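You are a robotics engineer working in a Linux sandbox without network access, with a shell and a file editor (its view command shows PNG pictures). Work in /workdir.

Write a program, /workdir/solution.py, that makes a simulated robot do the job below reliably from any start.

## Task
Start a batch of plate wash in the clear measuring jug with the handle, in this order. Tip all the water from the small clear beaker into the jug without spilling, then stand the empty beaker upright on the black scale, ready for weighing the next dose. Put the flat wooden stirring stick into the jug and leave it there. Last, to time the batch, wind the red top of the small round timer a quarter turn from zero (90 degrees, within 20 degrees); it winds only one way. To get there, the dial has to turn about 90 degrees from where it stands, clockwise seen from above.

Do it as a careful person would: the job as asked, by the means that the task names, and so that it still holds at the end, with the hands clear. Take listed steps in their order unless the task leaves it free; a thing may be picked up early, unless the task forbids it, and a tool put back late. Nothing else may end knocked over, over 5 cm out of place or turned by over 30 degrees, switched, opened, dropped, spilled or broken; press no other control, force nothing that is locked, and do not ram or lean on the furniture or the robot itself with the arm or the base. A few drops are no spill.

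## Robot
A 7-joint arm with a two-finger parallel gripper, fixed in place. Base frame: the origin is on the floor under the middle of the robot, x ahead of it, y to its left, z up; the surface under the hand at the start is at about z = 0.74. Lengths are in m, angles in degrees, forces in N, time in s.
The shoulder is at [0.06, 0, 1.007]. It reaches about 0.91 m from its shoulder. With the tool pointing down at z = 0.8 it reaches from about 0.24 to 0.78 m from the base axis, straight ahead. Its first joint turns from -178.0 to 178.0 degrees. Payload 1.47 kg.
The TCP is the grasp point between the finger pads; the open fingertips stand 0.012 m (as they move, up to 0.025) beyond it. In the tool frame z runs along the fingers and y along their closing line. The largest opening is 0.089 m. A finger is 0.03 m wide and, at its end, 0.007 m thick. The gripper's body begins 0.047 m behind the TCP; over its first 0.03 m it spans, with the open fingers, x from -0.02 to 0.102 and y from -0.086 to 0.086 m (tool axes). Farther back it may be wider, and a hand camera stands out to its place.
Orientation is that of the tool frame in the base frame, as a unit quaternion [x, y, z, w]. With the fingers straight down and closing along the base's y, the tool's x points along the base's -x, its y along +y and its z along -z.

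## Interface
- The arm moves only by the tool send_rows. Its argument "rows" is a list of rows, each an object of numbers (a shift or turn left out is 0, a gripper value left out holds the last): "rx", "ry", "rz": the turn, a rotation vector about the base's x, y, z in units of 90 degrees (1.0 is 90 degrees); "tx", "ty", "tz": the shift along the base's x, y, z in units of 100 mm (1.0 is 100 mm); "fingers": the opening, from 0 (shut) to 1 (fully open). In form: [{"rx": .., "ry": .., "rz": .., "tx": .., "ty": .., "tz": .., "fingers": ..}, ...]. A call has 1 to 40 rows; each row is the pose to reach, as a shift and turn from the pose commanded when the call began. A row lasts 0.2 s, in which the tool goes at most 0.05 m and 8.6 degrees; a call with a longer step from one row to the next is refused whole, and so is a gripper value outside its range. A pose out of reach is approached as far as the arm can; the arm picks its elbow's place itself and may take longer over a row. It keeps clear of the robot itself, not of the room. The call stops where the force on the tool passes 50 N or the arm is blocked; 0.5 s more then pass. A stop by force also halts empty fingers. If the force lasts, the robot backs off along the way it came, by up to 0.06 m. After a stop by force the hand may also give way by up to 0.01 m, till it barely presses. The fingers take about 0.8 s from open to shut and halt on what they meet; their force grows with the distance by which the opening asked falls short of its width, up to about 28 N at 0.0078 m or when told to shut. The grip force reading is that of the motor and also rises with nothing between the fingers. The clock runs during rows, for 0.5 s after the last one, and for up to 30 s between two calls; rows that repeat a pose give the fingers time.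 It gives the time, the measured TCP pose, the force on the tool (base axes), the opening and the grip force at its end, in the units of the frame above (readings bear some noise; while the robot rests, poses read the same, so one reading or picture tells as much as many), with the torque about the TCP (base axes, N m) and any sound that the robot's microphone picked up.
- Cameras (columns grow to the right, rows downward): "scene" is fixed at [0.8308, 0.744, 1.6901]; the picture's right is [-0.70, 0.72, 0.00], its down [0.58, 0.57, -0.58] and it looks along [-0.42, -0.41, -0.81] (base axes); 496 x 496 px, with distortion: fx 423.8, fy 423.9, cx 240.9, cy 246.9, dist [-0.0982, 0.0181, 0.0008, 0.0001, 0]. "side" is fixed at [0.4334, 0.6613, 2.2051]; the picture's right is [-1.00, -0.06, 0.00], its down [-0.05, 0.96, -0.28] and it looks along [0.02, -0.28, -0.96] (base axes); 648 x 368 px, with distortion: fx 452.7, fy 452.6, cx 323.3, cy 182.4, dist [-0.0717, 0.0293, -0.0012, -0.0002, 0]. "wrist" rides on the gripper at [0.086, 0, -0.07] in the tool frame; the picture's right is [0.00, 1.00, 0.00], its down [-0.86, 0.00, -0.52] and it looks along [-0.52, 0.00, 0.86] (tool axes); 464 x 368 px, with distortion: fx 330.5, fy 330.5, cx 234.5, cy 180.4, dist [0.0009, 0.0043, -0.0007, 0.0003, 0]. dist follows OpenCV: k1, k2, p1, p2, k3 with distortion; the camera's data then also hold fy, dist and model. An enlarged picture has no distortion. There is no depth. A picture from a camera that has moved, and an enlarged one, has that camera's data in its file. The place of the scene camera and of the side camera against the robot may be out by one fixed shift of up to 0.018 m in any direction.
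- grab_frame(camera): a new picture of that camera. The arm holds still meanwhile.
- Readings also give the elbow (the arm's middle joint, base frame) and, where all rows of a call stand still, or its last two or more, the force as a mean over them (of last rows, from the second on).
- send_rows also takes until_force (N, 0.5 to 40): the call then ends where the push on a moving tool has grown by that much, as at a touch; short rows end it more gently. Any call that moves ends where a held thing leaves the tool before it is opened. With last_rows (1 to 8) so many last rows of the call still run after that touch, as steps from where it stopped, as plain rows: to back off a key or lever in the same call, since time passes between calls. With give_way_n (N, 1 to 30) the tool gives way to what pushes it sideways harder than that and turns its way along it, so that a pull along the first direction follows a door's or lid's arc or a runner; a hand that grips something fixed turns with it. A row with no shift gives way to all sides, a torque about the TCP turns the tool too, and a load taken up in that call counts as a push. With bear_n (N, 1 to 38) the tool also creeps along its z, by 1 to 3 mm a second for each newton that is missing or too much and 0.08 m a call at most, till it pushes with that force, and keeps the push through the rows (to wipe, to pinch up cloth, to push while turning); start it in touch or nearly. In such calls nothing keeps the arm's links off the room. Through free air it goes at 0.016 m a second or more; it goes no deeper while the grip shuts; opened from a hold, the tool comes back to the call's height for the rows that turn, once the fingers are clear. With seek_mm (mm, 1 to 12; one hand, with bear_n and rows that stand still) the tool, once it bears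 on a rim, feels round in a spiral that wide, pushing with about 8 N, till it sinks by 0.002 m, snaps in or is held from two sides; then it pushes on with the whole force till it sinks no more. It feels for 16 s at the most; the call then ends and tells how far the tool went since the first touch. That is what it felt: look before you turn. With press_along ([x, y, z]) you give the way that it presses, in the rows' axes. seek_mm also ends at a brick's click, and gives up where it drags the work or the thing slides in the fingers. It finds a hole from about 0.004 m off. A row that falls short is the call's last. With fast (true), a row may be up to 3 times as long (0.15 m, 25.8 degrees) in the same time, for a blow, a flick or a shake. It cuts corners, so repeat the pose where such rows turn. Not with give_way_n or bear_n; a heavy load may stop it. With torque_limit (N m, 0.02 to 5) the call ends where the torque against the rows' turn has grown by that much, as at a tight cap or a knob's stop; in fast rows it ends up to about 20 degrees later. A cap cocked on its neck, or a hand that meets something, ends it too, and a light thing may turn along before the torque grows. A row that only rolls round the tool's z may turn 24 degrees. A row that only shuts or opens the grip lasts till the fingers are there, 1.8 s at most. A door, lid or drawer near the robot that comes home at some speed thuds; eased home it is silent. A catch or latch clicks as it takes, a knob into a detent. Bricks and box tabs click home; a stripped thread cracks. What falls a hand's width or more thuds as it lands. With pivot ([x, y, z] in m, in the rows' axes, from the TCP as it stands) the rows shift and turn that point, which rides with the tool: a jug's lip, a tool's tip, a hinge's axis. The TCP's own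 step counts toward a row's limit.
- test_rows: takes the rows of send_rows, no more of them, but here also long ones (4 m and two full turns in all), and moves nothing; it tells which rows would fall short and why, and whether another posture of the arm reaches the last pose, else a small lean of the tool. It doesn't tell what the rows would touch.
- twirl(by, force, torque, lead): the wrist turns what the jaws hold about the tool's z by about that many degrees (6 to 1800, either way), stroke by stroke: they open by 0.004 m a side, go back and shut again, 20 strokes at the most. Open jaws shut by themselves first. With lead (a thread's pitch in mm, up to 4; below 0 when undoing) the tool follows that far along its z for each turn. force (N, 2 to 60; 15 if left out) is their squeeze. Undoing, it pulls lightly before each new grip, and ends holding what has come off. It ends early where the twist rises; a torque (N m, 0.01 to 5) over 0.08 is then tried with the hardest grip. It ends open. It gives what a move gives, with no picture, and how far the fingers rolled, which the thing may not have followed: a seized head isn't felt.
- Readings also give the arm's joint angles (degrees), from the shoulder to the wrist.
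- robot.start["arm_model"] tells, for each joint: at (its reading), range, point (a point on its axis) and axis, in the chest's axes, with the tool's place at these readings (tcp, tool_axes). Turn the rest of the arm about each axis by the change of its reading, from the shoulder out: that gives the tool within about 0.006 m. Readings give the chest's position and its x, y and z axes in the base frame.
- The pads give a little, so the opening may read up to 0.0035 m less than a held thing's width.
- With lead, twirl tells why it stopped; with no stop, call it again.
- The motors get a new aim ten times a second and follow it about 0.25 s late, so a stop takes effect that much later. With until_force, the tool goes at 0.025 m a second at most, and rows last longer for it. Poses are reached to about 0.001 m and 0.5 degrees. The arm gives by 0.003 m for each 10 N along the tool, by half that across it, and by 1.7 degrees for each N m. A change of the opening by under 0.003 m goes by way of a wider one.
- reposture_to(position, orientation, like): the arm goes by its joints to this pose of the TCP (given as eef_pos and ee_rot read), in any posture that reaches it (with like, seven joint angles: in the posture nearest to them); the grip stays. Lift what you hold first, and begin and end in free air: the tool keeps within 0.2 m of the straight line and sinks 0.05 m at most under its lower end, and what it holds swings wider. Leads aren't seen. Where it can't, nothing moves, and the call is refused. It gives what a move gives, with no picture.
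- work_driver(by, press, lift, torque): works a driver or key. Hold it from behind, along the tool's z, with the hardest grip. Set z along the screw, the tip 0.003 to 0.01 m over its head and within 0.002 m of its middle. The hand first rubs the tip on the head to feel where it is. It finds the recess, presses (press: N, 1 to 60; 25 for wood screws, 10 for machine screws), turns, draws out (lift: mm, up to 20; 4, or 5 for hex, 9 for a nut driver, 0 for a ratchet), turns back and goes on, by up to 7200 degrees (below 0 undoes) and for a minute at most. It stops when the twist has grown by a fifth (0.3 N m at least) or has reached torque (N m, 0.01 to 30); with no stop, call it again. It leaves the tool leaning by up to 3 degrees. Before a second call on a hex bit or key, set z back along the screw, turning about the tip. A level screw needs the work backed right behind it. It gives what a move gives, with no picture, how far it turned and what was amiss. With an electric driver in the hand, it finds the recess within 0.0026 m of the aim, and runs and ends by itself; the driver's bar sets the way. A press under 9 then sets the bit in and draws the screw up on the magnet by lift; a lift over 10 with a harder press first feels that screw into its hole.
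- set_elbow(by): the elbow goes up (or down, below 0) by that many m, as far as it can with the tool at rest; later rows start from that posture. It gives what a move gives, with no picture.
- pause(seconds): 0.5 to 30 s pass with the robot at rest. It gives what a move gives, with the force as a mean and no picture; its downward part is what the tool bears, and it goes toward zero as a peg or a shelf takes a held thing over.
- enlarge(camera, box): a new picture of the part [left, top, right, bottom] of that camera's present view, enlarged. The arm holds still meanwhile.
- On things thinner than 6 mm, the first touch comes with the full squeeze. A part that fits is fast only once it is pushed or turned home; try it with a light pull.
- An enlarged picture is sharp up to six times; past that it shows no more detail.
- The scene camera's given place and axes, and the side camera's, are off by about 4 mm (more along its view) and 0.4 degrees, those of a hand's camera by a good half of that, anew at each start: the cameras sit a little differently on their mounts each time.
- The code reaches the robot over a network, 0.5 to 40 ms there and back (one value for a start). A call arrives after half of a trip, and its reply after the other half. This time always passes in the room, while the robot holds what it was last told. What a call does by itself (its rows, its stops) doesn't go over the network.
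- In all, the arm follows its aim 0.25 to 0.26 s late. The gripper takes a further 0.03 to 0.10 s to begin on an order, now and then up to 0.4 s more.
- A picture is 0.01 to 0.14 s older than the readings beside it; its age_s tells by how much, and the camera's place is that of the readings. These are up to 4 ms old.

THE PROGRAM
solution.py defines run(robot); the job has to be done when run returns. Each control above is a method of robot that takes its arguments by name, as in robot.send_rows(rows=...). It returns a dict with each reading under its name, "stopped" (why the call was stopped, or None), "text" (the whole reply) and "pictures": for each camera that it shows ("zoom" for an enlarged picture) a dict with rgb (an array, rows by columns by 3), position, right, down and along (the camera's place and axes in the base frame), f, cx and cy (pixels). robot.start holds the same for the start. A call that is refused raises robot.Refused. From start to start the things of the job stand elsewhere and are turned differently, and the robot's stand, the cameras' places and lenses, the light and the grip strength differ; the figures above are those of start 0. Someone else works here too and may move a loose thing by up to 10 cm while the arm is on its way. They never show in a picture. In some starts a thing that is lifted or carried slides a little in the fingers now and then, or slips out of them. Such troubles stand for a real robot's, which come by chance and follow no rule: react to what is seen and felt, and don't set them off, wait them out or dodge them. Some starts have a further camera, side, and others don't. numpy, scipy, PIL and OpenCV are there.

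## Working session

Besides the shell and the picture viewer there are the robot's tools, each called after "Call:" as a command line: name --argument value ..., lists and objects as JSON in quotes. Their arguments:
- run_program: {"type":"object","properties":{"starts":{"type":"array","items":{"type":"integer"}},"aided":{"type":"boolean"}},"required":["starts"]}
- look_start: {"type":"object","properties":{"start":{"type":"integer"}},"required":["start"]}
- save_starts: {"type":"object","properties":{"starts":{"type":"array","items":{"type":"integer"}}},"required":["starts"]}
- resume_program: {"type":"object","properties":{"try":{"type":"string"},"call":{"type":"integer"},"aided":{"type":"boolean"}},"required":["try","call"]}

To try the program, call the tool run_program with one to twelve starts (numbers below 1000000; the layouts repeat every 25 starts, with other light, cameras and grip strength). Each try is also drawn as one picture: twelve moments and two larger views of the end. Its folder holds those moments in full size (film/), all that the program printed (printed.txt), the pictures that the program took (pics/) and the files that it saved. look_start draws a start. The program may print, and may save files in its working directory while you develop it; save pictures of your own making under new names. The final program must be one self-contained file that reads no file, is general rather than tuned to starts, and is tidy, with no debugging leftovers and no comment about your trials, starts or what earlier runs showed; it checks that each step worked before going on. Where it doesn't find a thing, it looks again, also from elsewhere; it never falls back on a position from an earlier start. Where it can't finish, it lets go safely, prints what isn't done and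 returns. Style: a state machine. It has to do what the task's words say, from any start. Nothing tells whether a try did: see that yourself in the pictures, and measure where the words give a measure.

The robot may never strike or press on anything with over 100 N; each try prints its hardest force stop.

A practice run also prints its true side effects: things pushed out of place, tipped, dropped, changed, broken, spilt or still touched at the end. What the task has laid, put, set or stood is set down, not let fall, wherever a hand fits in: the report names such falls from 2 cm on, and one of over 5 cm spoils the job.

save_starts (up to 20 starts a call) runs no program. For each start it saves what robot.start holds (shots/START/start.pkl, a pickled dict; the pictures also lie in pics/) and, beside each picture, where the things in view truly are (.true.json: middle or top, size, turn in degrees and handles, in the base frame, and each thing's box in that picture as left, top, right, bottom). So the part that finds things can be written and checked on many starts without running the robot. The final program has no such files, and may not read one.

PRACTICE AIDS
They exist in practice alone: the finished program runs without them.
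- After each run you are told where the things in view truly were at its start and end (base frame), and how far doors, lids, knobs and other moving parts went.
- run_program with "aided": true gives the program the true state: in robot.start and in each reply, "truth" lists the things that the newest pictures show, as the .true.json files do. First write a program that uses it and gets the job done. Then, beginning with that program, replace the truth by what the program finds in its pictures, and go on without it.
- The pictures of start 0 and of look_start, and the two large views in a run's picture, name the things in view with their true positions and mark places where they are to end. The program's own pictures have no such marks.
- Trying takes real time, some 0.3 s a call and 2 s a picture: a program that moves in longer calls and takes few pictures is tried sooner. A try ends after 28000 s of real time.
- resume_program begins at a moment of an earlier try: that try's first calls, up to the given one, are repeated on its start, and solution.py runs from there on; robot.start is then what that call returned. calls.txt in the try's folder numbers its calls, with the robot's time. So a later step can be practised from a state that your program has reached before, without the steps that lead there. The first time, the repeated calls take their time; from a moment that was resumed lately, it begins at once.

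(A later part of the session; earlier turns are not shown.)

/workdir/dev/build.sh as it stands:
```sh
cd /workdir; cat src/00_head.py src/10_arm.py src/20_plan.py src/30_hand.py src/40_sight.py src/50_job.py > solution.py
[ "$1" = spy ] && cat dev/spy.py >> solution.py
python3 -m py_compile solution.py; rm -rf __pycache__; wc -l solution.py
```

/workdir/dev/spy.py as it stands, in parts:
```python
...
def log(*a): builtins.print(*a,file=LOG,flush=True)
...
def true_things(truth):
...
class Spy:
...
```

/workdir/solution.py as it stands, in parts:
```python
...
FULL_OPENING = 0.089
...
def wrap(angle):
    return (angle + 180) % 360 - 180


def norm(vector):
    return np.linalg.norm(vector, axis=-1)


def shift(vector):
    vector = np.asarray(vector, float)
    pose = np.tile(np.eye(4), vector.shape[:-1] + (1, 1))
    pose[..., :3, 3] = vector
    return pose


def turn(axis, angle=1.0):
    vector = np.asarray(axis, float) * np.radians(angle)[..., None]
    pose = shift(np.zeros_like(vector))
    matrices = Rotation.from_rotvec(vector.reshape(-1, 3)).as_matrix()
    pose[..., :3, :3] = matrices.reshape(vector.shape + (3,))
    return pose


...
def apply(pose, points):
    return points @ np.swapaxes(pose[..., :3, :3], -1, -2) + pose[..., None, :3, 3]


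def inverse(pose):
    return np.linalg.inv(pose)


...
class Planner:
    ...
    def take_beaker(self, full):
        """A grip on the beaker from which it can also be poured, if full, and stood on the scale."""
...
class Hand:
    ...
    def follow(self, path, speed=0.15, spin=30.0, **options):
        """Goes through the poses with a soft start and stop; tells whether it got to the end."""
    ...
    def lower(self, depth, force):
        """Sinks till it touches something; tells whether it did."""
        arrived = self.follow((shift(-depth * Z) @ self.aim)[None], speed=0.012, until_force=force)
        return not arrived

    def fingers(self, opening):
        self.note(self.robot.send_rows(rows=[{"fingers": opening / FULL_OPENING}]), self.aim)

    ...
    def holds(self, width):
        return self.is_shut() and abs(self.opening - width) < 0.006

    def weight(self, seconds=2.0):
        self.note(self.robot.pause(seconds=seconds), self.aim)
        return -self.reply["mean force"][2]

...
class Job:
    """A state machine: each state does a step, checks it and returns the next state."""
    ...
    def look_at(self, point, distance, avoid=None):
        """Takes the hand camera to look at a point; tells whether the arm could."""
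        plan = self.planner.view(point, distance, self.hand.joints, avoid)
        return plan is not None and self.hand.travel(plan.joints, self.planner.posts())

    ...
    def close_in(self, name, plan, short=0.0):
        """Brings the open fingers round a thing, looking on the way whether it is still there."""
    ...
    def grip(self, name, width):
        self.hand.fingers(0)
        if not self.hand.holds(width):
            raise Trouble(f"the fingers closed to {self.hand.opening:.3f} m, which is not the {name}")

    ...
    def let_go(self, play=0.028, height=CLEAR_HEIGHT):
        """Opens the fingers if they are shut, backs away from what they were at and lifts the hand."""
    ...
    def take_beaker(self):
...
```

```bash
cd /workdir && for f in runs/0{1,2}*/printed.txt; do g=$(grep -h "left the tool\|no longer\|has moved\|not seen" $f | sed 's/; the commanded.*//; s/a move ended early (stopped in//; s/: the held thing left the tool/ LEFT/' | tr '\n' '|'); [ -n "$g" ] && echo "$(dirname $f | cut -d/ -f2) $g"; done | sort -t_ -k2.6n | cut -c1-200; echo; grep -B2 -A1 "left the tool" runs/01[5-9]*/log.txt runs/026*/log.txt | grep -v "^--" | grep -v "EVENT take\|track" | cut -c6-200 | head -70
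```

```text
017_start0 take_stick: the stick has moved|
017_start2 take_beaker:  row 11 LEFT|
019_start5 take_beaker: the beaker has moved|take_beaker:  row 14 LEFT|
020_start5 False stopped in row 14 LEFT|
019_start6 take_beaker: the beaker has moved|wind: the timer has moved|
019_start7 take_beaker: the beaker has moved|take_beaker:  row 10 LEFT|take_beaker:  row 9 LEFT|wind: the timer has moved|
017_start8 stand: the scale has moved|stand: the scale has moved|stand: the scale has moved|stand: the scale has moved|
018_start8 take_beaker:  row 9 LEFT|
018_start17 put_stick:  row 9 LEFT|
019_start21 take_beaker: the beaker has moved|take_stick:  row 10 LEFT|take_stick: the stick has moved|take_stick:  row 10 LEFT|take_stick:  row 10 LEFT|wind: the timer has moved|
026_start21 take_beaker: the beaker has moved|wind: the timer has moved|
026_start22 take_beaker: the beaker has moved|take_beaker:  row 11 LEFT|wind: the timer has moved|
026_start23 take_beaker: the beaker has moved|wind: the timer has moved|
026_start24 take_beaker: the beaker has moved|wind: the timer has moved|
027_start1000 take_stick: the stick is not seen where it was|
027_start1003 take_stick:  row 9 LEFT|
027_start1004 take_beaker:  row 9 LEFT|take_stick:  row 9 LEFT|
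027_start1005 take_beaker:  row 13 LEFT|
027_start1010 take_stick: the stick has moved|

017_start2/log.txt-   35 send_ 71.2 [0.5288, 0.0158, 0.8087] [0.27, 0.08, 0.25] [0.0, 0.01, 0.0] 0.068 28.3 [-16, 48, 0, 85, 35, 98, -151]   
017_start2/log.txt:   36 send_ 73.8 [0.5304, 0.0142, 0.9327] [0.0, 0.3, 0.2] [-0.06, 0.0, 0.02] 0.0 22.1 [-19, 37, 2, 82, 36, 109, -143]  stopped in row 11: the held thing left the tool; the comm
017_start2/log.txt-EVENT MOVED 36 lab beaker [0.524, 0.022, 0.787] [0.516, 0.032, 0.787] -13.0 6.0 0
017_start2/log.txt-STATE recover
018_start17/log.txt-STATE put_stick
018_start17/log.txt-     > put_stick/lean cost 1.26 0.1s
018_start17/log.txt:   85 send_ 199.1 [0.2684, 0.5774, 1.0287] [0.7, 0.0, -1.0] [0.07, -0.01, 0.03] 0.0001 21.2 [54, 4, 15, 118, 25, 21, -59]  stopped in row 9: the held thing left the tool; the 
018_start17/log.txt-EVENT MOVED 85 stirring stick [0.236, 0.395, 0.929] [0.246, 0.436, 0.742] 116.0 120.0 180
018_start17/log.txt:EVENT put_stick: a move ended early (stopped in row 9: the held thing left the tool; the commanded pose is now the measured one)
018_start17/log.txt-STATE recover
018_start8/log.txt-   32 send_ 69.0 [0.5851, 0.052, 0.8096] [0.29, 0.0, 0.11] [-0.02, 0.05, -0.04] 0.0691 27.4 [27, 58, 0, 74, -49, 102, 143]   
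018_start8/log.txt:   33 send_ 71.3 [0.5845, 0.0508, 0.9115] [0.0, 0.2, 0.2] [0.07, -0.04, -0.03] 0.0001 22.6 [29, 46, -2, 77, -50, 107, 136]  stopped in row 9: the held thing left the tool; the 
018_start8/log.txt-EVENT MOVED 33 lab beaker [0.584, 0.045, 0.788] [0.587, 0.027, 0.787] -120.0 -102.0 0
018_start8/log.txt-STATE recover
019_start21/log.txt-   164 send_ 375.1 [0.3674, 0.3128, 0.7651] [0.13, -0.07, 0.28] [0.05, 0.0, 0.0] 0.022 28.2 [44, 16, 2, 136, -1, 29, -78]   
019_start21/log.txt-   165 send_ 376.9 [0.3722, 0.3064, 0.7682] [-1.5, -0.3, 4.1] [-0.19, -0.12, -0.04] 0.022 28.4 [28, 16, 12, 136, 26, 30, -107]   
019_start21/log.txt:   166 send_ 379.3 [0.3728, 0.3072, 0.887] [-0.1, 0.4, 3.3] [-0.07, -0.01, 0.01] 0.0 22.9 [26, 0, 12, 133, 22, 48, -101]  stopped in row 10: the held thing left the tool; the 
019_start21/log.txt-EVENT MOVED 166 stirring stick [0.422, 0.232, 0.745] [0.423, 0.242, 0.742] -56.0 -58.0 0
019_start21/log.txt-STATE recover
019_start21/log.txt-   208 send_ 465.0 [0.406, 0.264, 0.7653] [0.25, 0.11, 0.55] [-0.01, -0.02, 0.03] 0.022 28.2 [35, 15, 2, 136, -1, 29, -84]   
019_start21/log.txt-   209 send_ 466.7 [0.4105, 0.2585, 0.7694] [-0.2, 0.1, 0.9] [-0.16, -0.1, -0.05] 0.022 27.9 [20, 16, 12, 135, 24, 32, -112]   
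019_start21/log.txt:   210 send_ 469.1 [0.4114, 0.2585, 0.8701] [0.3, 0.2, 1.4] [-0.05, 0.04, -0.04] 0.0 22.9 [19, 2, 11, 133, 21, 48, -107]  stopped in row 10: the held thing left the tool; the 
019_start21/log.txt-EVENT MOVED 210 stirring stick [0.459, 0.182, 0.745] [0.454, 0.184, 0.742] -58.0 -59.0 0
019_start21/log.txt-STATE recover
019_start21/log.txt-   266 send_ 601.5 [0.5086, 0.0938, 0.7653] [-0.21, -0.03, 0.06] [0.0, 0.02, 0.04] 0.0221 28.0 [-24, 23, 34, 130, -24, 33, 88]   
019_start21/log.txt-   267 send_ 603.2 [0.5051, 0.1007, 0.7693] [0.0, 0.0, 1.6] [0.16, 0.1, -0.09] 0.0221 28.0 [-9, 19, 25, 132, -44, 34, 112]   
019_start21/log.txt:   268 send_ 605.7 [0.5064, 0.101, 0.877] [0.5, 0.2, -0.1] [-0.01, 0.01, -0.02] 0.0001 20.7 [-11, 3, 30, 131, -25, 45, 95]  stopped in row 10: the held thing left the tool; th
019_start21/log.txt-EVENT MOVED 268 stirring stick [0.459, 0.177, 0.745] [0.463, 0.171, 0.742] -59.0 -58.0 0
019_start21/log.txt-STATE recover
019_start5/log.txt-   40 send_ 81.5 [0.4282, 0.0044, 0.8093] [0.04, 0.19, -0.02] [-0.01, 0.04, 0.0] 0.0698 27.5 [-28, 9, 4, 144, 61, 59, -148]   
019_start5/log.txt:   41 send_ 85.4 [0.4276, 0.0031, 0.9923] [0.4, 0.1, 0.2] [-0.02, 0.02, -0.01] 0.0 12.2 [-28, -16, 1, 138, 50, 79, -124]  stopped in row 14: the held thing left the tool; the c
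019_start5/log.txt-EVENT MOVED 41 lab beaker [0.43, 0.008, 0.787] [0.503, -0.004, 0.792] 98.0 90.0 88
019_start5/log.txt-STATE recover
019_start7/log.txt-   62 send_ 133.1 [0.4918, 0.1502, 0.8097] [0.07, 0.34, 0.0] [-0.03, -0.01, -0.01] 0.0702 28.1 [37, 15, 0, 136, -77, 50, 142]   
019_start7/log.txt:   63 send_ 135.6 [0.4929, 0.1495, 0.9227] [1.0, 0.4, 1.3] [0.01, 0.04, -0.03] 0.0 23.1 [36, -2, 1, 137, -65, 56, 124]  stopped in row 10: the held thing left the tool; the com
019_start7/log.txt-EVENT MOVED 63 lab beaker [0.497, 0.143, 0.787] [0.49, 0.147, 0.787] 80.0 82.0 0
019_start7/log.txt-STATE recover
019_start7/log.txt-   114 send_ 258.9 [0.4879, 0.1551, 0.8087] [-0.11, 0.05, 0.16] [0.02, 0.02, 0.03] 0.07 27.5 [41, 32, -3, 108, -39, 77, 146]   
019_start7/log.txt:   115 send_ 261.3 [0.489, 0.1553, 0.911] [-0.5, 0.7, 1.2] [0.1, 0.02, -0.02] 0.0001 20.1 [42, 22, -3, 106, -38, 87, 139]  stopped in row 9: the held thing left the tool; the c
019_start7/log.txt-EVENT MOVED 115 lab beaker [0.488, 0.146, 0.787] [0.486, 0.151, 0.787] 90.0 77.0 0
019_start7/log.txt-STATE recover
026_start22/log.txt-   126 send_ 294.1 [0.8136, 0.0351, 0.8265] [0.13, -0.01, -0.03] [0.02, 0.02, -0.01] 0.0709 27.4 [-9, 52, 7, 76, 64, 38, -103]   
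026_start22/log.txt:   127 send_ 296.8 [0.8137, 0.0355, 0.9524] [-0.4, 0.4, -0.2] [0.0, -0.02, -0.05] 0.0002 22.9 [-6, 41, 1, 75, 58, 46, -90]  stopped in row 11: the held thing left the tool; th
026_start22/log.txt-EVENT MOVED 127 lab beaker [0.819, 0.04, 0.805] [0.808, 0.022, 0.805] 118.0 127.0 0
026_start22/log.txt-STATE recover
026_start22/log.txt-   195 send_ 426.3 [0.545, 0.2405, 0.9593] [-0.2, -0.6, 0.4] [0.01, 0.0, -0.04] 0.0219 28.5 [13, 5, 11, 117, 10, 45, -35]   
026_start22/log.txt-   196 send_ 433.4 [0.5451, 0.2414, 0.8858] [-0.3, -0.7, -0.6] [-0.01, -0.02, 0.01] 0.0219 27.9 [13, 11, 12, 122, 10, 33, -36]   
026_start22/log.txt:   197 send_ 436.5 [0.5456, 0.2418, 0.8615] [0.0, -0.7, 0.1] [0.01, 0.01, 0.01] 0.0 20.6 [13, 14, 12, 123, 10, 30, -37]  stopped in row 13: the held thing left the tool; the c
026_start22/log.txt-EVENT MOVED 197 stirring stick [0.492, 0.17, 0.862] [0.492, 0.171, 0.742] -127.0 -127.0 0
```

```bash
cd /workdir && for i in 020 021 022 023 024 025; do echo == $i; cat runs/${i}_start5/printed.txt | cut -c1-220 | head -24; done; tail -30 runs/025_start5/solution.py; ls runs/027_start1005/pics | sed -n 15,30p
```

```text
== 020
0.0693 27.6
False stopped in row 14: the held thing left the tool; the commanded pose is now the measured one [0.4277, 0.0032, 0.9927] 0.0 85.2
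[([0.216, 0.326, 0.049], 91)]
== 021
[0.4267, 0.0045, 0.8265] 0.0693 [0.0, 0.7, -2.0] None [([0.428, 0.008, 0.805], 0, 98.0)]
[0.4275, 0.0038, 0.8445] 0.0693 [-0.1, -0.2, -2.4] None [([0.429, 0.008, 0.823], 0, 98.0)]
[0.4287, 0.0043, 0.863] 0.0693 [0.1, 0.0, -1.9] None [([0.43, 0.008, 0.841], 0, 98.0)]
[0.4277, 0.0039, 0.8805] 0.0693 [0.0, 0.3, -2.5] None [([0.429, 0.008, 0.859], 0, 98.0)]
[0.4283, 0.0034, 0.8987] 0.0693 [0.4, -0.1, -2.7] None [([0.43, 0.007, 0.877], 0, 98.0)]
[0.4273, 0.0036, 0.9166] 0.0693 [-0.5, -0.3, -1.8] None [([0.429, 0.007, 0.895], 0, 98.0)]
[0.4277, 0.0034, 0.9349] 0.0693 [0.2, -0.7, -2.6] None [([0.429, 0.007, 0.913], 0, 98.0)]
[0.4264, 0.0036, 0.9529] 0.0693 [-0.2, -0.4, -1.6] None [([0.428, 0.008, 0.931], 0, 98.0)]
[0.4264, 0.0042, 0.9721] 0.0693 [0.8, -0.3, -1.4] None [([0.428, 0.008, 0.95], 0, 98.0)]
[0.4277, 0.0042, 0.9901] 0.0693 [-0.3, 0.4, -1.6] None [([0.429, 0.008, 0.968], 0, 98.0)]
== 022
83.0 [0.4277, 0.0037, 0.8853] 0.0693 [0.1, 0.7, -2.0] None -137.4]
elbow: [0.0936, -0.0169, 1.3003]
joints allow a turn about the tool's z of: [310.0, -30.0]
chest position: [-0.0, 0.0002, 1.007]
chest axes: [[1.0, 0.0, 0.0], [0.0, 1.0, 0.0], [0.0, 0.0, 1.0]] [([0.429, 0.008, 0.863], 0, 98.0)]
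84.0 [0.4279, 0.0037, 0.8851] 0.0693 [-0.3, -0.3, -2.7] None  [([0.43, 0.008, 0.863], 0, 98.0)]
85.0 [0.4279, 0.0037, 0.8851] 0.0693 [0.3, -0.7, -3.0] None  [([0.43, 0.008, 0.863], 0, 98.0)]
== 023
83.6 [0.427, 0.0033, 0.9309] 0.0693 [0.1, 0.6, -1.9] None [([0.429, 0.007, 0.909], 0, 98.0)]
84.6 [0.4271, 0.0033, 0.9305] 0.0693 [-0.3, -0.3, -2.7] None [([0.429, 0.007, 0.909], 0, 98.0)]
85.6 [0.4271, 0.0033, 0.9305] 0.0693 [-0.2, 0.2, -3.2] None [([0.429, 0.007, 0.909], 0, 98.0)]
== 024
84.0 [0.4271, 0.0027, 0.9619] 0.0687 [0.2, 0.6, -1.9] None [([0.429, 0.006, 0.94], 0, 95.0)]
85.0 [0.4271, 0.0029, 0.9615] 0.0687 [-0.3, -0.6, -2.2] None [([0.429, 0.006, 0.939], 1, 96.0)]
86.0 [0.4271, 0.0029, 0.9615] 0.0687 [0.2, -1.1, -0.8] None [([0.429, 0.006, 0.939], 1, 96.0)]
== 025
84.2 [0.4274, 0.0027, 0.9763] 0.0693 [0.1, 0.6, -2.0] None [([0.429, 0.007, 0.954], 0, 98.0)]
85.2 [0.4274, 0.0028, 0.9768] 0.0693 [-0.3, -0.3, -2.7] None [([0.429, 0.007, 0.955], 0, 98.0)]
86.2 [0.4274, 0.0029, 0.9768] 0.0693 [0.3, -0.7, -3.0] None [([0.429, 0.007, 0.955], 0, 98.0)]
            hand.weight()
            hand.follow(raised(hand.aim, max(CLEAR_HEIGHT, hand.aim[2, 3]))[None])
        self.let_go()
        return self.resume()

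    def put_back(self):
        """Sets the held thing down where it came from, so that it can be gripped anew."""
        hand, down = self.hand, self.hold.source @ self.hold.grip
        hand.follow(sweep(hand.aim, shift((CARRY_HEIGHT - TABLE) * Z) @ down, 16))
        if not hand.lower(hand.aim[2, 3] - TABLE, 2):
            raise Trouble(f"there is nothing to set the {self.hold.name} on")
        self.let_go()
        return self.resume()

    def give_up(self):
        if self.is_holding():
            self.put_back()
        else:
            self.let_go()


def run(robot):
    Job(robot).run()

def run(robot):
    pace=np.minimum(np.minimum(np.arange(1,15),np.arange(14,0,-1)),3); z=np.cumsum(pace)/pace.sum()*1.83
    r=robot.send_rows(rows=[{'tz':float(v)} for v in z[:12]])
    for k in range(3):
        p=robot.grab_frame(camera='wrist'); print(r['time_s'],r['eef_pos'],r['grip_width'],r['contact_force'],r['stopped'],[(t['centre'],t['tilt'],t['yaw']) for t in p['truth'] if 'beaker' in t['name']])
        r=robot.pause(seconds=.5)
013_scene.json
013_scene.png
014_side.json
014_side.png
016_wrist.json
016_wrist.png
017_scene.json
017_scene.png
018_side.json
018_side.png
022_wrist.json
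022_wrist.png
023_scene.json
023_scene.png
024_side.json
024_side.png
```

```bash
cd /workdir && cat > dev/cycle.py <<'EOF'

import os
def run(robot):
    spy=Spy(robot); job=Job(spy); hand=job.hand
    def truth():
        t=spy.truth['lab beaker']; return t
    def refresh():
        for c in ('scene','side'): spy.grab_frame(camera=c)
        job.things.update(true_things(spy.truth.values()))
    def state(tag):
        t=truth(); rel=apply(inverse(hand.pose),np.array([t['centre']]))[0]*1000
        log('CYC',tag,'w %.4f f %.0f'%(hand.opening,hand.reply['gripper_force']),'rel',rel.round().astype(int).tolist(),'tilt',t['tilt'],'yaw',t['yaw'],'z %.3f'%t['centre'][2],(hand.reply['stopped'] or '')[:20])
    hand.fingers(FULL_OPENING); lifts=0
    try:
      while lifts<16:
        refresh()
        if truth()['tilt']>20: break
        job.look_at(job.things['beaker'].foot+.05*Z,.38)
        plan=job.planner.take_beaker(True)
        try: job.close_in('beaker',plan); job.grip('beaker',.071)
        except Trouble as e: log('CYC trouble',e); job.let_go(); lifts+=1; continue
        g=hand.aim; az=np.degrees(np.arctan2(g[1,2],g[0,2]))
        state('GRIP pitch %.0f spout %.0f'%(np.degrees(np.arcsin(-g[2,2])),wrap(truth()['yaw']+180-az)))
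        for i in range(4):
            lifts+=1
            ok=hand.follow((shift(.183*Z)@g)[None],speed=.08); state('up')
            if not ok: break
            ok=hand.follow((shift(.002*Z)@g)[None],speed=.08); state('down')
            if not ok: break
        if hand.holds(.071): hand.lower(.01,2)
        else: hand.weight(); state('LOST')
        job.let_go()
    finally: spy.shots=[]
EOF
sh dev/build.sh spy && cat dev/cycle.py >> solution.py
```

```text
1524 solution.py
```

Call:
run_program --starts '[5,30,2,8,1,9]' --aided true

```text
start 5: the program ran to its end; ended at 229 s after 93 calls; force stops 0; side effects: none; picture: runs/028_start5/film.png
truly, at the start (base frame, m): lab beaker middle [0.43, 0.008, 0.787], turned 98.0 degrees; measuring jug middle [0.603, 0.232, 0.812], turned -73.0 degrees; bench scale pan top [0.62, 0.0, 0.758], turned -90.0 degrees; stirring stick middle [0.408, 0.298, 0.742], turned 63.0 degrees; dial middle [0.373, -0.243, 0.788], turned to 0.0 degrees (shut 0.0, open 355.0)
truly, at the end (base frame, m): lab beaker middle [0.423, 0.011, 0.787], turned 103.0 degrees; measuring jug middle [0.603, 0.232, 0.812], turned -73.0 degrees; bench scale pan top [0.62, 0.0, 0.758], turned -90.0 degrees; stirring stick middle [0.408, 0.298, 0.742], turned 63.0 degrees; dial middle [0.373, -0.243, 0.788], turned to 0.0 degrees (shut 0.0, open 355.0); bench scale tare button middle [0.516, -0.055, 0.759], slid to -0.0 (shut 0.0, open 0.002); bench scale middle [0.602, 0.0, 0.749], turned -90.0 degrees; timer middle [0.373, -0.243, 0.757], turned -48.0 degrees
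truly, parts that move: dial turns from 0 (shut) to 355 (open) degrees: 0 at the start, 0 to 0 on the way, 0 at the end; bench scale tare button slides from 0 (shut) to 2 (open) mm: -0 at the start, -0 to -0 on the way, -0 at the end

start 30: the program ran to its end; ended at 227 s after 93 calls; force stops 0; side effects: none; picture: runs/028_start30/film.png
truly, at the start (base frame, m): lab beaker middle [0.43, 0.008, 0.787], turned 98.0 degrees; measuring jug middle [0.603, 0.232, 0.812], turned -73.0 degrees; bench scale pan top [0.62, 0.0, 0.758], turned -90.0 degrees; stirring stick middle [0.408, 0.298, 0.742], turned 63.0 degrees; dial middle [0.373, -0.243, 0.788], turned to 0.0 degrees (shut 0.0, open 355.0)
truly, at the end (base frame, m): lab beaker middle [0.427, 0.008, 0.787], turned 97.0 degrees; measuring jug middle [0.603, 0.232, 0.812], turned -73.0 degrees; bench scale pan top [0.62, 0.0, 0.758], turned -90.0 degrees; stirring stick middle [0.408, 0.298, 0.742], turned 63.0 degrees; dial middle [0.373, -0.243, 0.788], turned to 0.0 degrees (shut 0.0, open 355.0); bench scale tare button middle [0.516, -0.055, 0.759], slid to -0.0 (shut 0.0, open 0.002); bench scale middle [0.602, 0.0, 0.749], turned -90.0 degrees; timer middle [0.373, -0.243, 0.757], turned -48.0 degrees
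truly, parts that move: dial turns from 0 (shut) to 355 (open) degrees: 0 at the start, 0 to 0 on the way, 0 at the end; bench scale tare button slides from 0 (shut) to 2 (open) mm: -0 at the start, -0 to -0 on the way, -0 at the end

start 2: the program ran to its end; ended at 227 s after 94 calls; force stops 0; side effects: none; picture: runs/028_start2/film.png
truly, at the start (base frame, m): lab beaker middle [0.525, 0.022, 0.787], turned -14.0 degrees; measuring jug middle [0.803, 0.302, 0.812], turned -43.0 degrees; bench scale pan top [0.721, 0.0, 0.758], turned -90.0 degrees; stirring stick middle [0.419, 0.196, 0.742], turned 76.0 degrees; dial middle [0.439, -0.28, 0.788], turned to 0.0 degrees (shut 0.0, open 355.0)
truly, at the end (base frame, m): lab beaker middle [0.525, 0.028, 0.787], turned -13.0 degrees; measuring jug middle [0.803, 0.302, 0.812], turned -43.0 degrees; bench scale pan top [0.721, 0.0, 0.758], turned -90.0 degrees; stirring stick middle [0.419, 0.196, 0.742], turned 76.0 degrees; dial middle [0.439, -0.28, 0.788], turned to 0.0 degrees (shut 0.0, open 355.0); bench scale tare button middle [0.617, -0.055, 0.759], slid to -0.0 (shut 0.0, open 0.002); bench scale middle [0.703, 0.0, 0.749], turned -90.0 degrees; timer middle [0.439, -0.28, 0.757], turned 131.0 degrees; plate cleaner cap middle [0.923, -0.25, 0.971], turned -75.0 degrees
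truly, parts that move: dial turns from 0 (shut) to 355 (open) degrees: 0 at the start, 0 to 0 on the way, 0 at the end; bench scale tare button slides from 0 (shut) to 2 (open) mm: -0 at the start, -0 to -0 on the way, -0 at the end; plate cleaner flip lid turns from 0 (shut) to 140 (open) degrees: 125 at the start, 125 to 125 on the way, 125 at the end

start 8: the program ran to its end; ended at 290 s after 125 calls; force stops 0; side effects: none; picture: runs/028_start8/film.png
truly, at the start (base frame, m): lab beaker middle [0.585, 0.045, 0.787], turned -120.0 degrees; measuring jug middle [0.914, 0.202, 0.812], turned 152.0 degrees; bench scale pan top [0.768, -0.109, 0.758], turned -90.0 degrees; stirring stick middle [0.41, 0.31, 0.742], turned -46.0 degrees; dial middle [0.649, -0.33, 0.788], turned to 0.0 degrees (shut 0.0, open 355.0)
truly, at the end (base frame, m): lab beaker middle [0.6, 0.041, 0.787], turned -116.0 degrees; measuring jug middle [0.914, 0.202, 0.812], turned 152.0 degrees; bench scale pan top [0.768, -0.109, 0.758], turned -90.0 degrees; stirring stick middle [0.41, 0.31, 0.742], turned -46.0 degrees; dial middle [0.649, -0.33, 0.788], turned to 0.0 degrees (shut 0.0, open 355.0); bench scale middle [0.75, -0.109, 0.749], turned -90.0 degrees; bench scale tare button middle [0.664, -0.164, 0.759], slid to -0.0 (shut 0.0, open 0.002)
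truly, parts that move: dial turns from 0 (shut) to 355 (open) degrees: 0 at the start, 0 to 0 on the way, 0 at the end; bench scale tare button slides from 0 (shut) to 2 (open) mm: -0 at the start, -0 to -0 on the way, -0 at the end
MOVED 58 lab beaker [0.591, 0.043, 0.787] [0.592, 0.037, 0.787] -114.0 -106.0 0
MOVED 74 lab beaker [0.593, 0.037, 0.788] [0.595, 0.041, 0.787] -106.0 -108.0 0

start 1: the program ran to its end; ended at 221 s after 93 calls; force stops 0; side effects: none; picture: runs/028_start1/film.png
truly, at the start (base frame, m): lab beaker middle [0.505, 0.009, 0.787], turned 110.0 degrees; measuring jug middle [0.723, 0.421, 0.812], turned -8.0 degrees; bench scale pan top [0.768, 0.02, 0.758], turned -90.0 degrees; stirring stick middle [0.493, 0.238, 0.742], turned 27.0 degrees; dial middle [0.744, -0.14, 0.788], turned to 0.0 degrees (shut 0.0, open 355.0)
truly, at the end (base frame, m): lab beaker middle [0.502, 0.006, 0.787], turned 108.0 degrees; measuring jug middle [0.723, 0.421, 0.812], turned -8.0 degrees; bench scale pan top [0.768, 0.02, 0.758], turned -90.0 degrees; stirring stick middle [0.493, 0.238, 0.742], turned 27.0 degrees; dial middle [0.744, -0.14, 0.788], turned to 0.0 degrees (shut 0.0, open 355.0); bench scale tare button middle [0.664, -0.035, 0.759], slid to -0.0 (shut 0.0, open 0.002); bench scale middle [0.75, 0.02, 0.749], turned -90.0 degrees; timer middle [0.744, -0.14, 0.757], turned -82.0 degrees
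truly, parts that move: dial turns from 0 (shut) to 355 (open) degrees: 0 at the start, 0 to 0 on the way, 0 at the end; bench scale tare button slides from 0 (shut) to 2 (open) mm: -0 at the start, -0 to -0 on the way, -0 at the end

start 9: the program ran to its end; ended at 236 s after 93 calls; force stops 0; side effects: none; picture: runs/028_start9/film.png
truly, at the start (base frame, m): lab beaker middle [0.527, -0.026, 0.787], turned 3.0 degrees; measuring jug middle [0.67, 0.366, 0.812], turned 14.0 degrees; bench scale pan top [0.768, 0.118, 0.758], turned -90.0 degrees; stirring stick middle [0.406, 0.311, 0.742], turned -29.0 degrees; dial middle [0.387, 0.122, 0.788], turned to 0.0 degrees (shut 0.0, open 355.0)
truly, at the end (base frame, m): lab beaker middle [0.513, -0.02, 0.787], turned 0.0 degrees; measuring jug middle [0.67, 0.366, 0.812], turned 14.0 degrees; bench scale pan top [0.768, 0.118, 0.758], turned -90.0 degrees; stirring stick middle [0.406, 0.311, 0.742], turned -29.0 degrees; dial middle [0.387, 0.122, 0.788], turned to 0.0 degrees (shut 0.0, open 355.0); bench scale tare button middle [0.664, 0.063, 0.759], slid to -0.0 (shut 0.0, open 0.002); timer middle [0.387, 0.122, 0.757], turned 98.0 degrees; bench scale middle [0.75, 0.118, 0.749], turned -90.0 degrees
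truly, parts that move: dial turns from 0 (shut) to 355 (open) degrees: 0 at the start, 0 to 0 on the way, 0 at the end; bench scale tare button slides from 0 (shut) to 2 (open) mm: -0 at the start, -0 to -0 on the way, -0 at the end
```

```bash
cd /workdir; for d in runs/028*; do echo == $d; grep CYC $d/log.txt | cut -c5- | awk '{k=$0; sub(/^[a-z]+ /,"",k); sub(/ z .*/,"",k); sub(/f [0-9]+/,"",k); if (k!=p || /stopped/) print; else n++; p=k}' | head -40; done
```

```text
== runs/028_start1
GRIP pitch 30 spout -12 w 0.0689 f 28 rel [-13, 0, 23] tilt 0 yaw 109.0 z 0.787 
up w 0.0689 f 28 rel [-12, 1, 22] tilt 0 yaw 109.0 z 0.970 
down w 0.0689 f 28 rel [-12, 1, 23] tilt 0 yaw 109.0 z 0.789 
up w 0.0689 f 27 rel [-13, 0, 23] tilt 0 yaw 109.0 z 0.970 
down w 0.0689 f 28 rel [-12, 1, 22] tilt 0 yaw 109.0 z 0.789 
up w 0.0689 f 28 rel [-12, 0, 23] tilt 0 yaw 109.0 z 0.971 
down w 0.0689 f 28 rel [-13, 1, 23] tilt 0 yaw 109.0 z 0.789 
up w 0.0689 f 28 rel [-12, 1, 22] tilt 0 yaw 109.0 z 0.971 
down w 0.0689 f 27 rel [-13, 1, 22] tilt 0 yaw 109.0 z 0.789 
GRIP pitch 30 spout -12 w 0.0690 f 28 rel [-14, 0, 22] tilt 0 yaw 109.0 z 0.787 
up w 0.0690 f 28 rel [-12, 1, 22] tilt 0 yaw 109.0 z 0.970 
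down w 0.0690 f 28 rel [-13, 0, 21] tilt 0 yaw 109.0 z 0.789 
up w 0.0690 f 28 rel [-13, 1, 21] tilt 0 yaw 109.0 z 0.970 
down w 0.0690 f 28 rel [-13, 0, 22] tilt 0 yaw 109.0 z 0.789 
up w 0.0690 f 28 rel [-13, 1, 22] tilt 0 yaw 109.0 z 0.970 
up w 0.0690 f 28 rel [-12, 0, 22] tilt 0 yaw 109.0 z 0.970 
down w 0.0690 f 28 rel [-12, 1, 22] tilt 0 yaw 109.0 z 0.789 
GRIP pitch 30 spout -12 w 0.0688 f 28 rel [-13, 1, 22] tilt 0 yaw 109.0 z 0.787 
up w 0.0688 f 28 rel [-12, 1, 22] tilt 0 yaw 109.0 z 0.971 
down w 0.0688 f 28 rel [-13, 0, 21] tilt 0 yaw 109.0 z 0.790 
up w 0.0688 f 28 rel [-13, 1, 22] tilt 0 yaw 109.0 z 0.970 
up w 0.0688 f 28 rel [-12, 1, 22] tilt 0 yaw 109.0 z 0.971 
down w 0.0688 f 27 rel [-12, 0, 22] tilt 0 yaw 109.0 z 0.790 
GRIP pitch 30 spout -13 w 0.0685 f 28 rel [-13, 0, 22] tilt 0 yaw 108.0 z 0.787 
up w 0.0685 f 28 rel [-13, 1, 22] tilt 0 yaw 108.0 z 0.970 
down w 0.0685 f 28 rel [-13, 0, 22] tilt 0 yaw 108.0 z 0.789 
down w 0.0685 f 28 rel [-12, 1, 22] tilt 0 yaw 108.0 z 0.789 
up w 0.0685 f 28 rel [-12, 0, 22] tilt 0 yaw 108.0 z 0.970 
down w 0.0685 f 27 rel [-12, 1, 22] tilt 0 yaw 108.0 z 0.789 
up w 0.0685 f 28 rel [-12, 0, 22] tilt 0 yaw 108.0 z 0.970 
down w 0.0685 f 27 rel [-13, 0, 22] tilt 0 yaw 108.0 z 0.789 
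== runs/028_start2
GRIP pitch 30 spout 43 w 0.0679 f 27 rel [-15, -1, 17] tilt 0 yaw -14.0 z 0.787 
up w 0.0679 f 28 rel [-16, -1, 17] tilt 2 yaw -13.0 z 0.969 
down w 0.0679 f 28 rel [-15, -1, 17] tilt 2 yaw -13.0 z 0.789 
up w 0.0679 f 28 rel [-15, -2, 17] tilt 2 yaw -13.0 z 0.971 
down w 0.0679 f 28 rel [-20, -1, 19] tilt 3 yaw -13.0 z 0.789 
up w 0.0679 f 28 rel [-20, -2, 19] tilt 4 yaw -12.0 z 0.960 
down w 0.0679 f 28 rel [-21, -1, 17] tilt 0 yaw -12.0 z 0.787 
up w 0.0679 f 27 rel [-20, -1, 17] tilt 0 yaw -12.0 z 0.961 
down w 0.0679 f 28 rel [-24, -2, 18] tilt 0 yaw -13.0 z 0.788 
GRIP pitch 30 spout 46 w 0.0681 f 28 rel [-16, -1, 18] tilt 0 yaw -12.0 z 0.787 
up w 0.0681 f 28 rel [-17, -1, 20] tilt 3 yaw -12.0 z 0.968 
down w 0.0681 f 28 rel [-17, -1, 19] tilt 2 yaw -12.0 z 0.789 
up w 0.0681 f 28 rel [-17, -2, 19] tilt 2 yaw -13.0 z 0.968 
down w 0.0681 f 28 rel [-17, -1, 19] tilt 2 yaw -13.0 z 0.789 
up w 0.0681 f 28 rel [-18, -1, 19] tilt 2 yaw -13.0 z 0.967 
down w 0.0681 f 28 rel [-18, -1, 18] tilt 2 yaw -13.0 z 0.789 
up w 0.0681 f 27 rel [-18, -2, 19] tilt 2 yaw -13.0 z 0.967 
down w 0.0681 f 28 rel [-17, -1, 18] tilt 2 yaw -13.0 z 0.789 
GRIP pitch 30 spout 45 w 0.0681 f 28 rel [-17, -2, 17] tilt 0 yaw -12.0 z 0.787 
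up w 0.0681 f 27 rel [-16, -1, 17] tilt 0 yaw -12.0 z 0.969 
down w 0.0681 f 28 rel [-17, -1, 17] tilt 0 yaw -12.0 z 0.788 
up w 0.0681 f 28 rel [-16, -1, 17] tilt 0 yaw -12.0 z 0.970 
up w 0.0681 f 28 rel [-15, -1, 17] tilt 0 yaw -12.0 z 0.970 
down w 0.0681 f 28 rel [-16, -1, 17] tilt 0 yaw -12.0 z 0.788 
GRIP pitch 30 spout 44 w 0.0680 f 28 rel [-15, -2, 18] tilt 0 yaw -13.0 z 0.787 
up w 0.0686 f 28 rel [-40, -1, 37] tilt 5 yaw -12.0 z 0.939 
down w 0.0686 f 28 rel [-23, -1, 30] tilt 0 yaw -12.0 z 0.787 
up w 0.0686 f 28 rel [-22, -2, 29] tilt 2 yaw -13.0 z 0.948 
down w 0.0686 f 28 rel [-23, -2, 30] tilt 0 yaw -12.0 z 0.787 
up w 0.0686 f 28 rel [-22, -1, 30] tilt 1 yaw -13.0 z 0.947 
down w 0.0686 f 28 rel [-23, -1, 30] tilt 0 yaw -12.0 z 0.787 
up w 0.0686 f 28 rel [-21, -2, 30] tilt 1 yaw -13.0 z 0.948 
down w 0.0686 f 28 rel [-22, -2, 31] tilt 0 yaw -12.0 z 0.787 
== runs/028_start30
GRIP pitch 40 spout 6 w 0.0696 f 25 rel [-12, -1, 19] tilt 0 yaw 98.0 z 0.787 
up w 0.0696 f 25 rel [-12, -1, 20] tilt 0 yaw 98.0 z 0.970 
down w 0.0696 f 24 rel [-12, 0, 19] tilt 0 yaw 98.0 z 0.789 
down w 0.0696 f 25 rel [-12, 1, 19] tilt 0 yaw 98.0 z 0.789 
up w 0.0696 f 25 rel [-12, -1, 19] tilt 0 yaw 98.0 z 0.971 
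down w 0.0696 f 25 rel [-12, 0, 20] tilt 0 yaw 98.0 z 0.788 
up w 0.0696 f 25 rel [-12, 0, 19] tilt 0 yaw 98.0 z 0.970 
GRIP pitch 40 spout 6 w 0.0701 f 25 rel [-13, 0, 20] tilt 0 yaw 98.0 z 0.787 
up w 0.0701 f 24 rel [-12, 0, 20] tilt 0 yaw 98.0 z 0.970 
up w 0.0695 f 25 rel [-12, -1, 20] tilt 0 yaw 98.0 z 0.970 
down w 0.0695 f 25 rel [-12, 0, 20] tilt 0 yaw 98.0 z 0.789 
up w 0.0695 f 25 rel [-12, 0, 19] tilt 0 yaw 98.0 z 0.970 
down w 0.0695 f 25 rel [-12, -1, 20] tilt 0 yaw 98.0 z 0.790 
up w 0.0695 f 25 rel [-12, 0, 20] tilt 0 yaw 98.0 z 0.969 
GRIP pitch 40 spout 6 w 0.0701 f 25 rel [-13, 0, 20] tilt 0 yaw 98.0 z 0.787 
up w 0.0701 f 25 rel [-12, -1, 20] tilt 0 yaw 98.0 z 0.969 
down w 0.0701 f 25 rel [-12, 0, 20] tilt 0 yaw 98.0 z 0.789 
up w 0.0701 f 25 rel [-12, -1, 20] tilt 0 yaw 98.0 z 0.970 
down w 0.0701 f 25 rel [-12, 0, 20] tilt 0 yaw 98.0 z 0.789 
GRIP pitch 40 spout 5 w 0.0699 f 25 rel [-12, 0, 21] tilt 0 yaw 97.0 z 0.787 
up w 0.0699 f 25 rel [-12, -1, 21] tilt 0 yaw 97.0 z 0.969 
down w 0.0699 f 24 rel [-12, -1, 20] tilt 0 yaw 97.0 z 0.789 
up w 0.0699 f 25 rel [-12, 0, 20] tilt 0 yaw 97.0 z 0.970 
down w 0.0699 f 25 rel [-11, 0, 20] tilt 0 yaw 97.0 z 0.788 
up w 0.0699 f 25 rel [-12, -1, 20] tilt 0 yaw 97.0 z 0.970 
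down w 0.0699 f 25 rel [-12, 0, 21] tilt 0 yaw 97.0 z 0.788 
up w 0.0699 f 25 rel [-12, 0, 20] tilt 0 yaw 97.0 z 0.970 
down w 0.0699 f 26 rel [-11, -1, 21] tilt 0 yaw 97.0 z 0.789 
== runs/028_start5
GRIP pitch 40 spout 6 w 0.0694 f 28 rel [-13, -1, 20] tilt 0 yaw 98.0 z 0.787 
up w 0.0694 f 28 rel [-12, -1, 20] tilt 0 yaw 98.0 z 0.969 
down w 0.0694 f 28 rel [-12, 0, 20] tilt 0 yaw 98.0 z 0.789 
up w 0.0688 f 25 rel [-12, 0, 20] tilt 1 yaw 102.0 z 0.970 
down w 0.0688 f 26 rel [-13, 0, 19] tilt 1 yaw 102.0 z 0.788 
up w 0.0688 f 25 rel [-13, -1, 20] tilt 1 yaw 102.0 z 0.969 
down w 0.0679 f 23 rel [-13, -1, 20] tilt 1 yaw 106.0 z 0.789 
GRIP pitch 40 spout -2 w 0.0701 f 28 rel [-12, 0, 19] tilt 0 yaw 105.0 z 0.787 
up w 0.0701 f 28 rel [-12, 1, 19] tilt 0 yaw 105.0 z 0.971 
down w 0.0701 f 27 rel [-12, 0, 19] tilt 0 yaw 105.0 z 0.789 
up w 0.0701 f 28 rel [-11, 0, 18] tilt 0 yaw 105.0 z 0.972 
up w 0.0701 f 28 rel [-11, 0, 19] tilt 0 yaw 105.0 z 0.972 
down w 0.0695 f 26 rel [-13, 0, 19] tilt 1 yaw 101.0 z 0.789 
up w 0.0695 f 26 rel [-13, 1, 19] tilt 1 yaw 101.0 z 0.970 
down w 0.0689 f 24 rel [-14, 1, 19] tilt 1 yaw 96.0 z 0.788 
GRIP pitch 40 spout 2 w 0.0701 f 28 rel [-12, 0, 21] tilt 0 yaw 94.0 z 0.787 
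up w 0.0701 f 28 rel [-12, 0, 20] tilt 0 yaw 94.0 z 0.969 
down w 0.0701 f 27 rel [-12, 0, 21] tilt 0 yaw 94.0 z 0.789 
up w 0.0701 f 28 rel [-11, 0, 20] tilt 0 yaw 94.0 z 0.969 
down w 0.0701 f 28 rel [-11, 0, 21] tilt 0 yaw 94.0 z 0.789 
up w 0.0701 f 27 rel [-12, 0, 20] tilt 0 yaw 94.0 z 0.971 
GRIP pitch 40 spout 2 w 0.0699 f 28 rel [-12, 0, 21] tilt 0 yaw 94.0 z 0.787 
up w 0.0699 f 28 rel [-12, 0, 21] tilt 0 yaw 94.0 z 0.969 
down w 0.0694 f 26 rel [-13, 0, 20] tilt 1 yaw 98.0 z 0.788 
up w 0.0691 f 24 rel [-14, -1, 21] tilt 1 yaw 102.0 z 0.968 
down w 0.0691 f 24 rel [-14, 0, 20] tilt 1 yaw 102.0 z 0.788 
up w 0.0691 f 24 rel [-13, 0, 20] tilt 1 yaw 102.0 z 0.969 
down w 0.0691 f 25 rel [-14, -1, 20] tilt 1 yaw 102.0 z 0.788 
== runs/028_start8
GRIP pitch 20 spout 161 w 0.0685 f 28 rel [-19, 0, 14] tilt 0 yaw -119.0 z 0.787 
up w 0.0685 f 28 rel [-19, -1, 14] tilt 0 yaw -119.0 z 0.970 
up w 0.0676 f 26 rel [-21, -1, 14] tilt 3 yaw -115.0 z 0.967 
down w 0.0676 f 26 rel [-25, 0, 14] tilt 4 yaw -115.0 z 0.789 
up w 0.0676 f 26 rel [-25, -1, 15] tilt 5 yaw -115.0 z 0.958 
down w 0.0676 f 26 rel [-24, -1, 14] tilt 2 yaw -115.0 z 0.789 
up w 0.0676 f 26 rel [-25, -1, 14] tilt 3 yaw -116.0 z 0.958 
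down w 0.0686 f 27 rel [-28, 0, 13] tilt 1 yaw -115.0 z 0.788 
GRIP pitch 20 spout 166 w 0.0685 f 28 rel [-20, 0, 13] tilt 0 yaw -114.0 z 0.787 
up w 0.0685 f 28 rel [-19, -1, 12] tilt 0 yaw -114.0 z 0.970 
down w 0.0685 f 28 rel [-20, 0, 12] tilt 0 yaw -114.0 z 0.788 
down w 0.0685 f 28 rel [-20, 0, 13] tilt 0 yaw -114.0 z 0.788 
up w 0.0680 f 27 rel [-21, -1, 14] tilt 3 yaw -115.0 z 0.968 
down w 0.0680 f 27 rel [-21, -1, 14] tilt 2 yaw -115.0 z 0.789 
up w 0.0680 f 28 rel [-21, 0, 14] tilt 3 yaw -115.0 z 0.968 
down w 0.0680 f 27 rel [-21, -1, 13] tilt 2 yaw -115.0 z 0.789 
GRIP pitch 20 spout 167 w 0.0680 f 28 rel [-19, 0, 12] tilt 0 yaw -114.0 z 0.787 
up w 0.0000 f 23 rel [-116, -1, 54] tilt 0 yaw -106.0 z 0.787 stopped in row 10: t
LOST w 0.0000 f 23 rel [-114, -2, 53] tilt 0 yaw -106.0 z 0.787 
GRIP pitch 20 spout 175 w 0.0700 f 27 rel [-18, 0, 13] tilt 0 yaw -106.0 z 0.788 
up w 0.0001 f 22 rel [-115, 1, 44] tilt 0 yaw -108.0 z 0.787 stopped in row 9: th
LOST w 0.0001 f 23 rel [-114, 0, 44] tilt 0 yaw -108.0 z 0.787 
GRIP pitch 20 spout 174 w 0.0702 f 28 rel [-20, 0, 13] tilt 0 yaw -107.0 z 0.787 
up w 0.0695 f 27 rel [-20, -1, 13] tilt 1 yaw -109.0 z 0.969 
down w 0.0693 f 25 rel [-21, 0, 12] tilt 1 yaw -111.0 z 0.788 
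up w 0.0693 f 25 rel [-20, -1, 12] tilt 2 yaw -111.0 z 0.969 
down w 0.0693 f 25 rel [-21, 0, 12] tilt 1 yaw -111.0 z 0.788 
up w 0.0693 f 26 rel [-20, 0, 12] tilt 1 yaw -111.0 z 0.969 
down w 0.0688 f 24 rel [-21, 0, 12] tilt 2 yaw -114.0 z 0.788 
down w 0.0688 f 24 rel [-21, 0, 12] tilt 1 yaw -114.0 z 0.788 
GRIP pitch 20 spout 166 w 0.0685 f 28 rel [-18, 0, 12] tilt 0 yaw -115.0 z 0.787 
up w 0.0680 f 28 rel [-19, 0, 13] tilt 3 yaw -115.0 z 0.970 
up w 0.0680 f 27 rel [-22, -1, 14] tilt 4 yaw -116.0 z 0.967 
down w 0.0680 f 27 rel [-22, 0, 14] tilt 4 yaw -116.0 z 0.789 
down w 0.0680 f 28 rel [-26, 0, 14] tilt 4 yaw -116.0 z 0.790 
up w 0.0680 f 28 rel [-25, -1, 14] tilt 5 yaw -116.0 z 0.956 
down w 0.0680 f 28 rel [-26, 0, 14] tilt 4 yaw -116.0 z 0.789 
== runs/028_start9
GRIP pitch 40 spout -54 w 0.0699 f 22 rel [-13, 2, 20] tilt 0 yaw 3.0 z 0.787 
up w 0.0699 f 22 rel [-12, 2, 19] tilt 0 yaw 3.0 z 0.971 
down w 0.0699 f 22 rel [-12, 1, 19] tilt 0 yaw 3.0 z 0.789 
up w 0.0699 f 22 rel [-13, 1, 19] tilt 0 yaw 3.0 z 0.970 
down w 0.0699 f 22 rel [-12, 2, 20] tilt 0 yaw 2.0 z 0.789 
up w 0.0699 f 22 rel [-13, 1, 19] tilt 0 yaw 3.0 z 0.970 
down w 0.0699 f 22 rel [-13, 2, 19] tilt 0 yaw 3.0 z 0.789 
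down w 0.0699 f 22 rel [-13, 1, 19] tilt 0 yaw 3.0 z 0.788 
GRIP pitch 40 spout -55 w 0.0701 f 22 rel [-13, 1, 20] tilt 0 yaw 2.0 z 0.787 
up w 0.0701 f 21 rel [-13, 2, 20] tilt 0 yaw 2.0 z 0.970 
down w 0.0701 f 22 rel [-12, 1, 20] tilt 0 yaw 2.0 z 0.789 
up w 0.0701 f 22 rel [-12, 2, 20] tilt 0 yaw 2.0 z 0.969 
up w 0.0701 f 22 rel [-12, 1, 19] tilt 0 yaw 2.0 z 0.970 
down w 0.0701 f 22 rel [-12, 1, 20] tilt 0 yaw 2.0 z 0.789 
down w 0.0701 f 22 rel [-12, 2, 20] tilt 0 yaw 2.0 z 0.788 
GRIP pitch 40 spout -56 w 0.0699 f 22 rel [-14, 1, 19] tilt 0 yaw 1.0 z 0.787 
up w 0.0699 f 22 rel [-13, 1, 19] tilt 0 yaw 1.0 z 0.970 
down w 0.0699 f 22 rel [-13, 2, 19] tilt 0 yaw 1.0 z 0.790 
up w 0.0699 f 23 rel [-13, 1, 19] tilt 0 yaw 1.0 z 0.969 
down w 0.0699 f 22 rel [-13, 2, 20] tilt 0 yaw 1.0 z 0.788 
up w 0.0699 f 22 rel [-13, 1, 19] tilt 0 yaw 1.0 z 0.969 
down w 0.0699 f 22 rel [-13, 2, 19] tilt 0 yaw 1.0 z 0.789 
GRIP pitch 40 spout -57 w 0.0700 f 23 rel [-12, 1, 20] tilt 0 yaw 0.0 z 0.787 
up w 0.0700 f 22 rel [-12, 2, 19] tilt 0 yaw 0.0 z 0.971 
down w 0.0700 f 22 rel [-11, 1, 19] tilt 0 yaw 0.0 z 0.790 
up w 0.0700 f 22 rel [-11, 1, 20] tilt 0 yaw 0.0 z 0.970 
down w 0.0700 f 22 rel [-12, 2, 20] tilt 0 yaw 0.0 z 0.790 
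up w 0.0700 f 22 rel [-12, 1, 20] tilt 0 yaw 0.0 z 0.970 
down w 0.0700 f 22 rel [-12, 1, 19] tilt 0 yaw 0.0 z 0.790 
up w 0.0700 f 22 rel [-12, 2, 20] tilt 0 yaw 0.0 z 0.970 
down w 0.0700 f 22 rel [-12, 1, 20] tilt 0 yaw 0.0 z 0.789 
```

```bash
cd /workdir && cat > dev/cycle.py <<'EOF'

def run(robot):
    spy=Spy(robot); job=Job(spy); hand=job.hand
    def truth(): return spy.truth['lab beaker']
    def refresh():
        for c in ('scene','side'): spy.grab_frame(camera=c)
        job.things.update(true_things(spy.truth.values()))
    def state():
        t=truth(); return np.array([*(apply(inverse(hand.pose),np.array([t['centre']]))[0]*1000),t['tilt'],t['yaw'],hand.opening*1000])
    hand.fingers(FULL_OPENING)
    for want,short in VARIANTS:
        refresh()
        if truth()['tilt']>20: break
        b=job.things['beaker']
        job.look_at(b.foot+.05*Z,.38)
        plan=job.planner.take_beaker(True); g=plan.poses['grasp']; az=np.degrees(np.arctan2(g[1,2],g[0,2]))
        d=(wrap(b.yaw+180-az)-want+15)%30-15
        R=shift(b.foot)@turn(Z,d)@shift(-b.foot)
        for k in('near','grasp'): plan.poses[k]=R@plan.poses[k]
        try: job.close_in('beaker',plan)
        except Trouble as e: log('CYC trouble',e); job.let_go(); continue
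        hand.fingers(0 if not short else .0705-short)
        g=hand.aim; az=np.degrees(np.arctan2(g[1,2],g[0,2])); s=state(); ev=[]
        head='pitch %.0f spout%%30 %.0f w %.1f f %.0f:'%(np.degrees(np.arcsin(-g[2,2])),(truth()['yaw']+180-az)%30,hand.opening*1000,hand.reply['gripper_force'])
        for i in range(10):
            ok=hand.follow((shift((.183 if i%2==0 else .03)*Z)@g)[None],speed=.08); n=state(); c=n-s; s=n
            if not ok: ev.append('%d LOST %s'%(i,hand.reply['stopped'][:18])); break
            if norm(c[:3])>2.6 or abs(c[4])>1.5 or abs(c[5])>.25: ev.append('%d[d%.0f y%.0f w%.1f]'%(i,norm(c[:3]),c[4],c[5]))
        log('CYC',head,' '.join(ev))
        if ok: hand.lower(.05,2); hand.fingers(FULL_OPENING)
        else: hand.weight()
        job.let_go()
VARIANTS=[(15,0),(0,0),(7,0),(15,.006),(0,.004),(7,.0045)]
EOF
sh dev/build.sh spy && cat dev/cycle.py >> solution.py
```

```text
1524 solution.py
```

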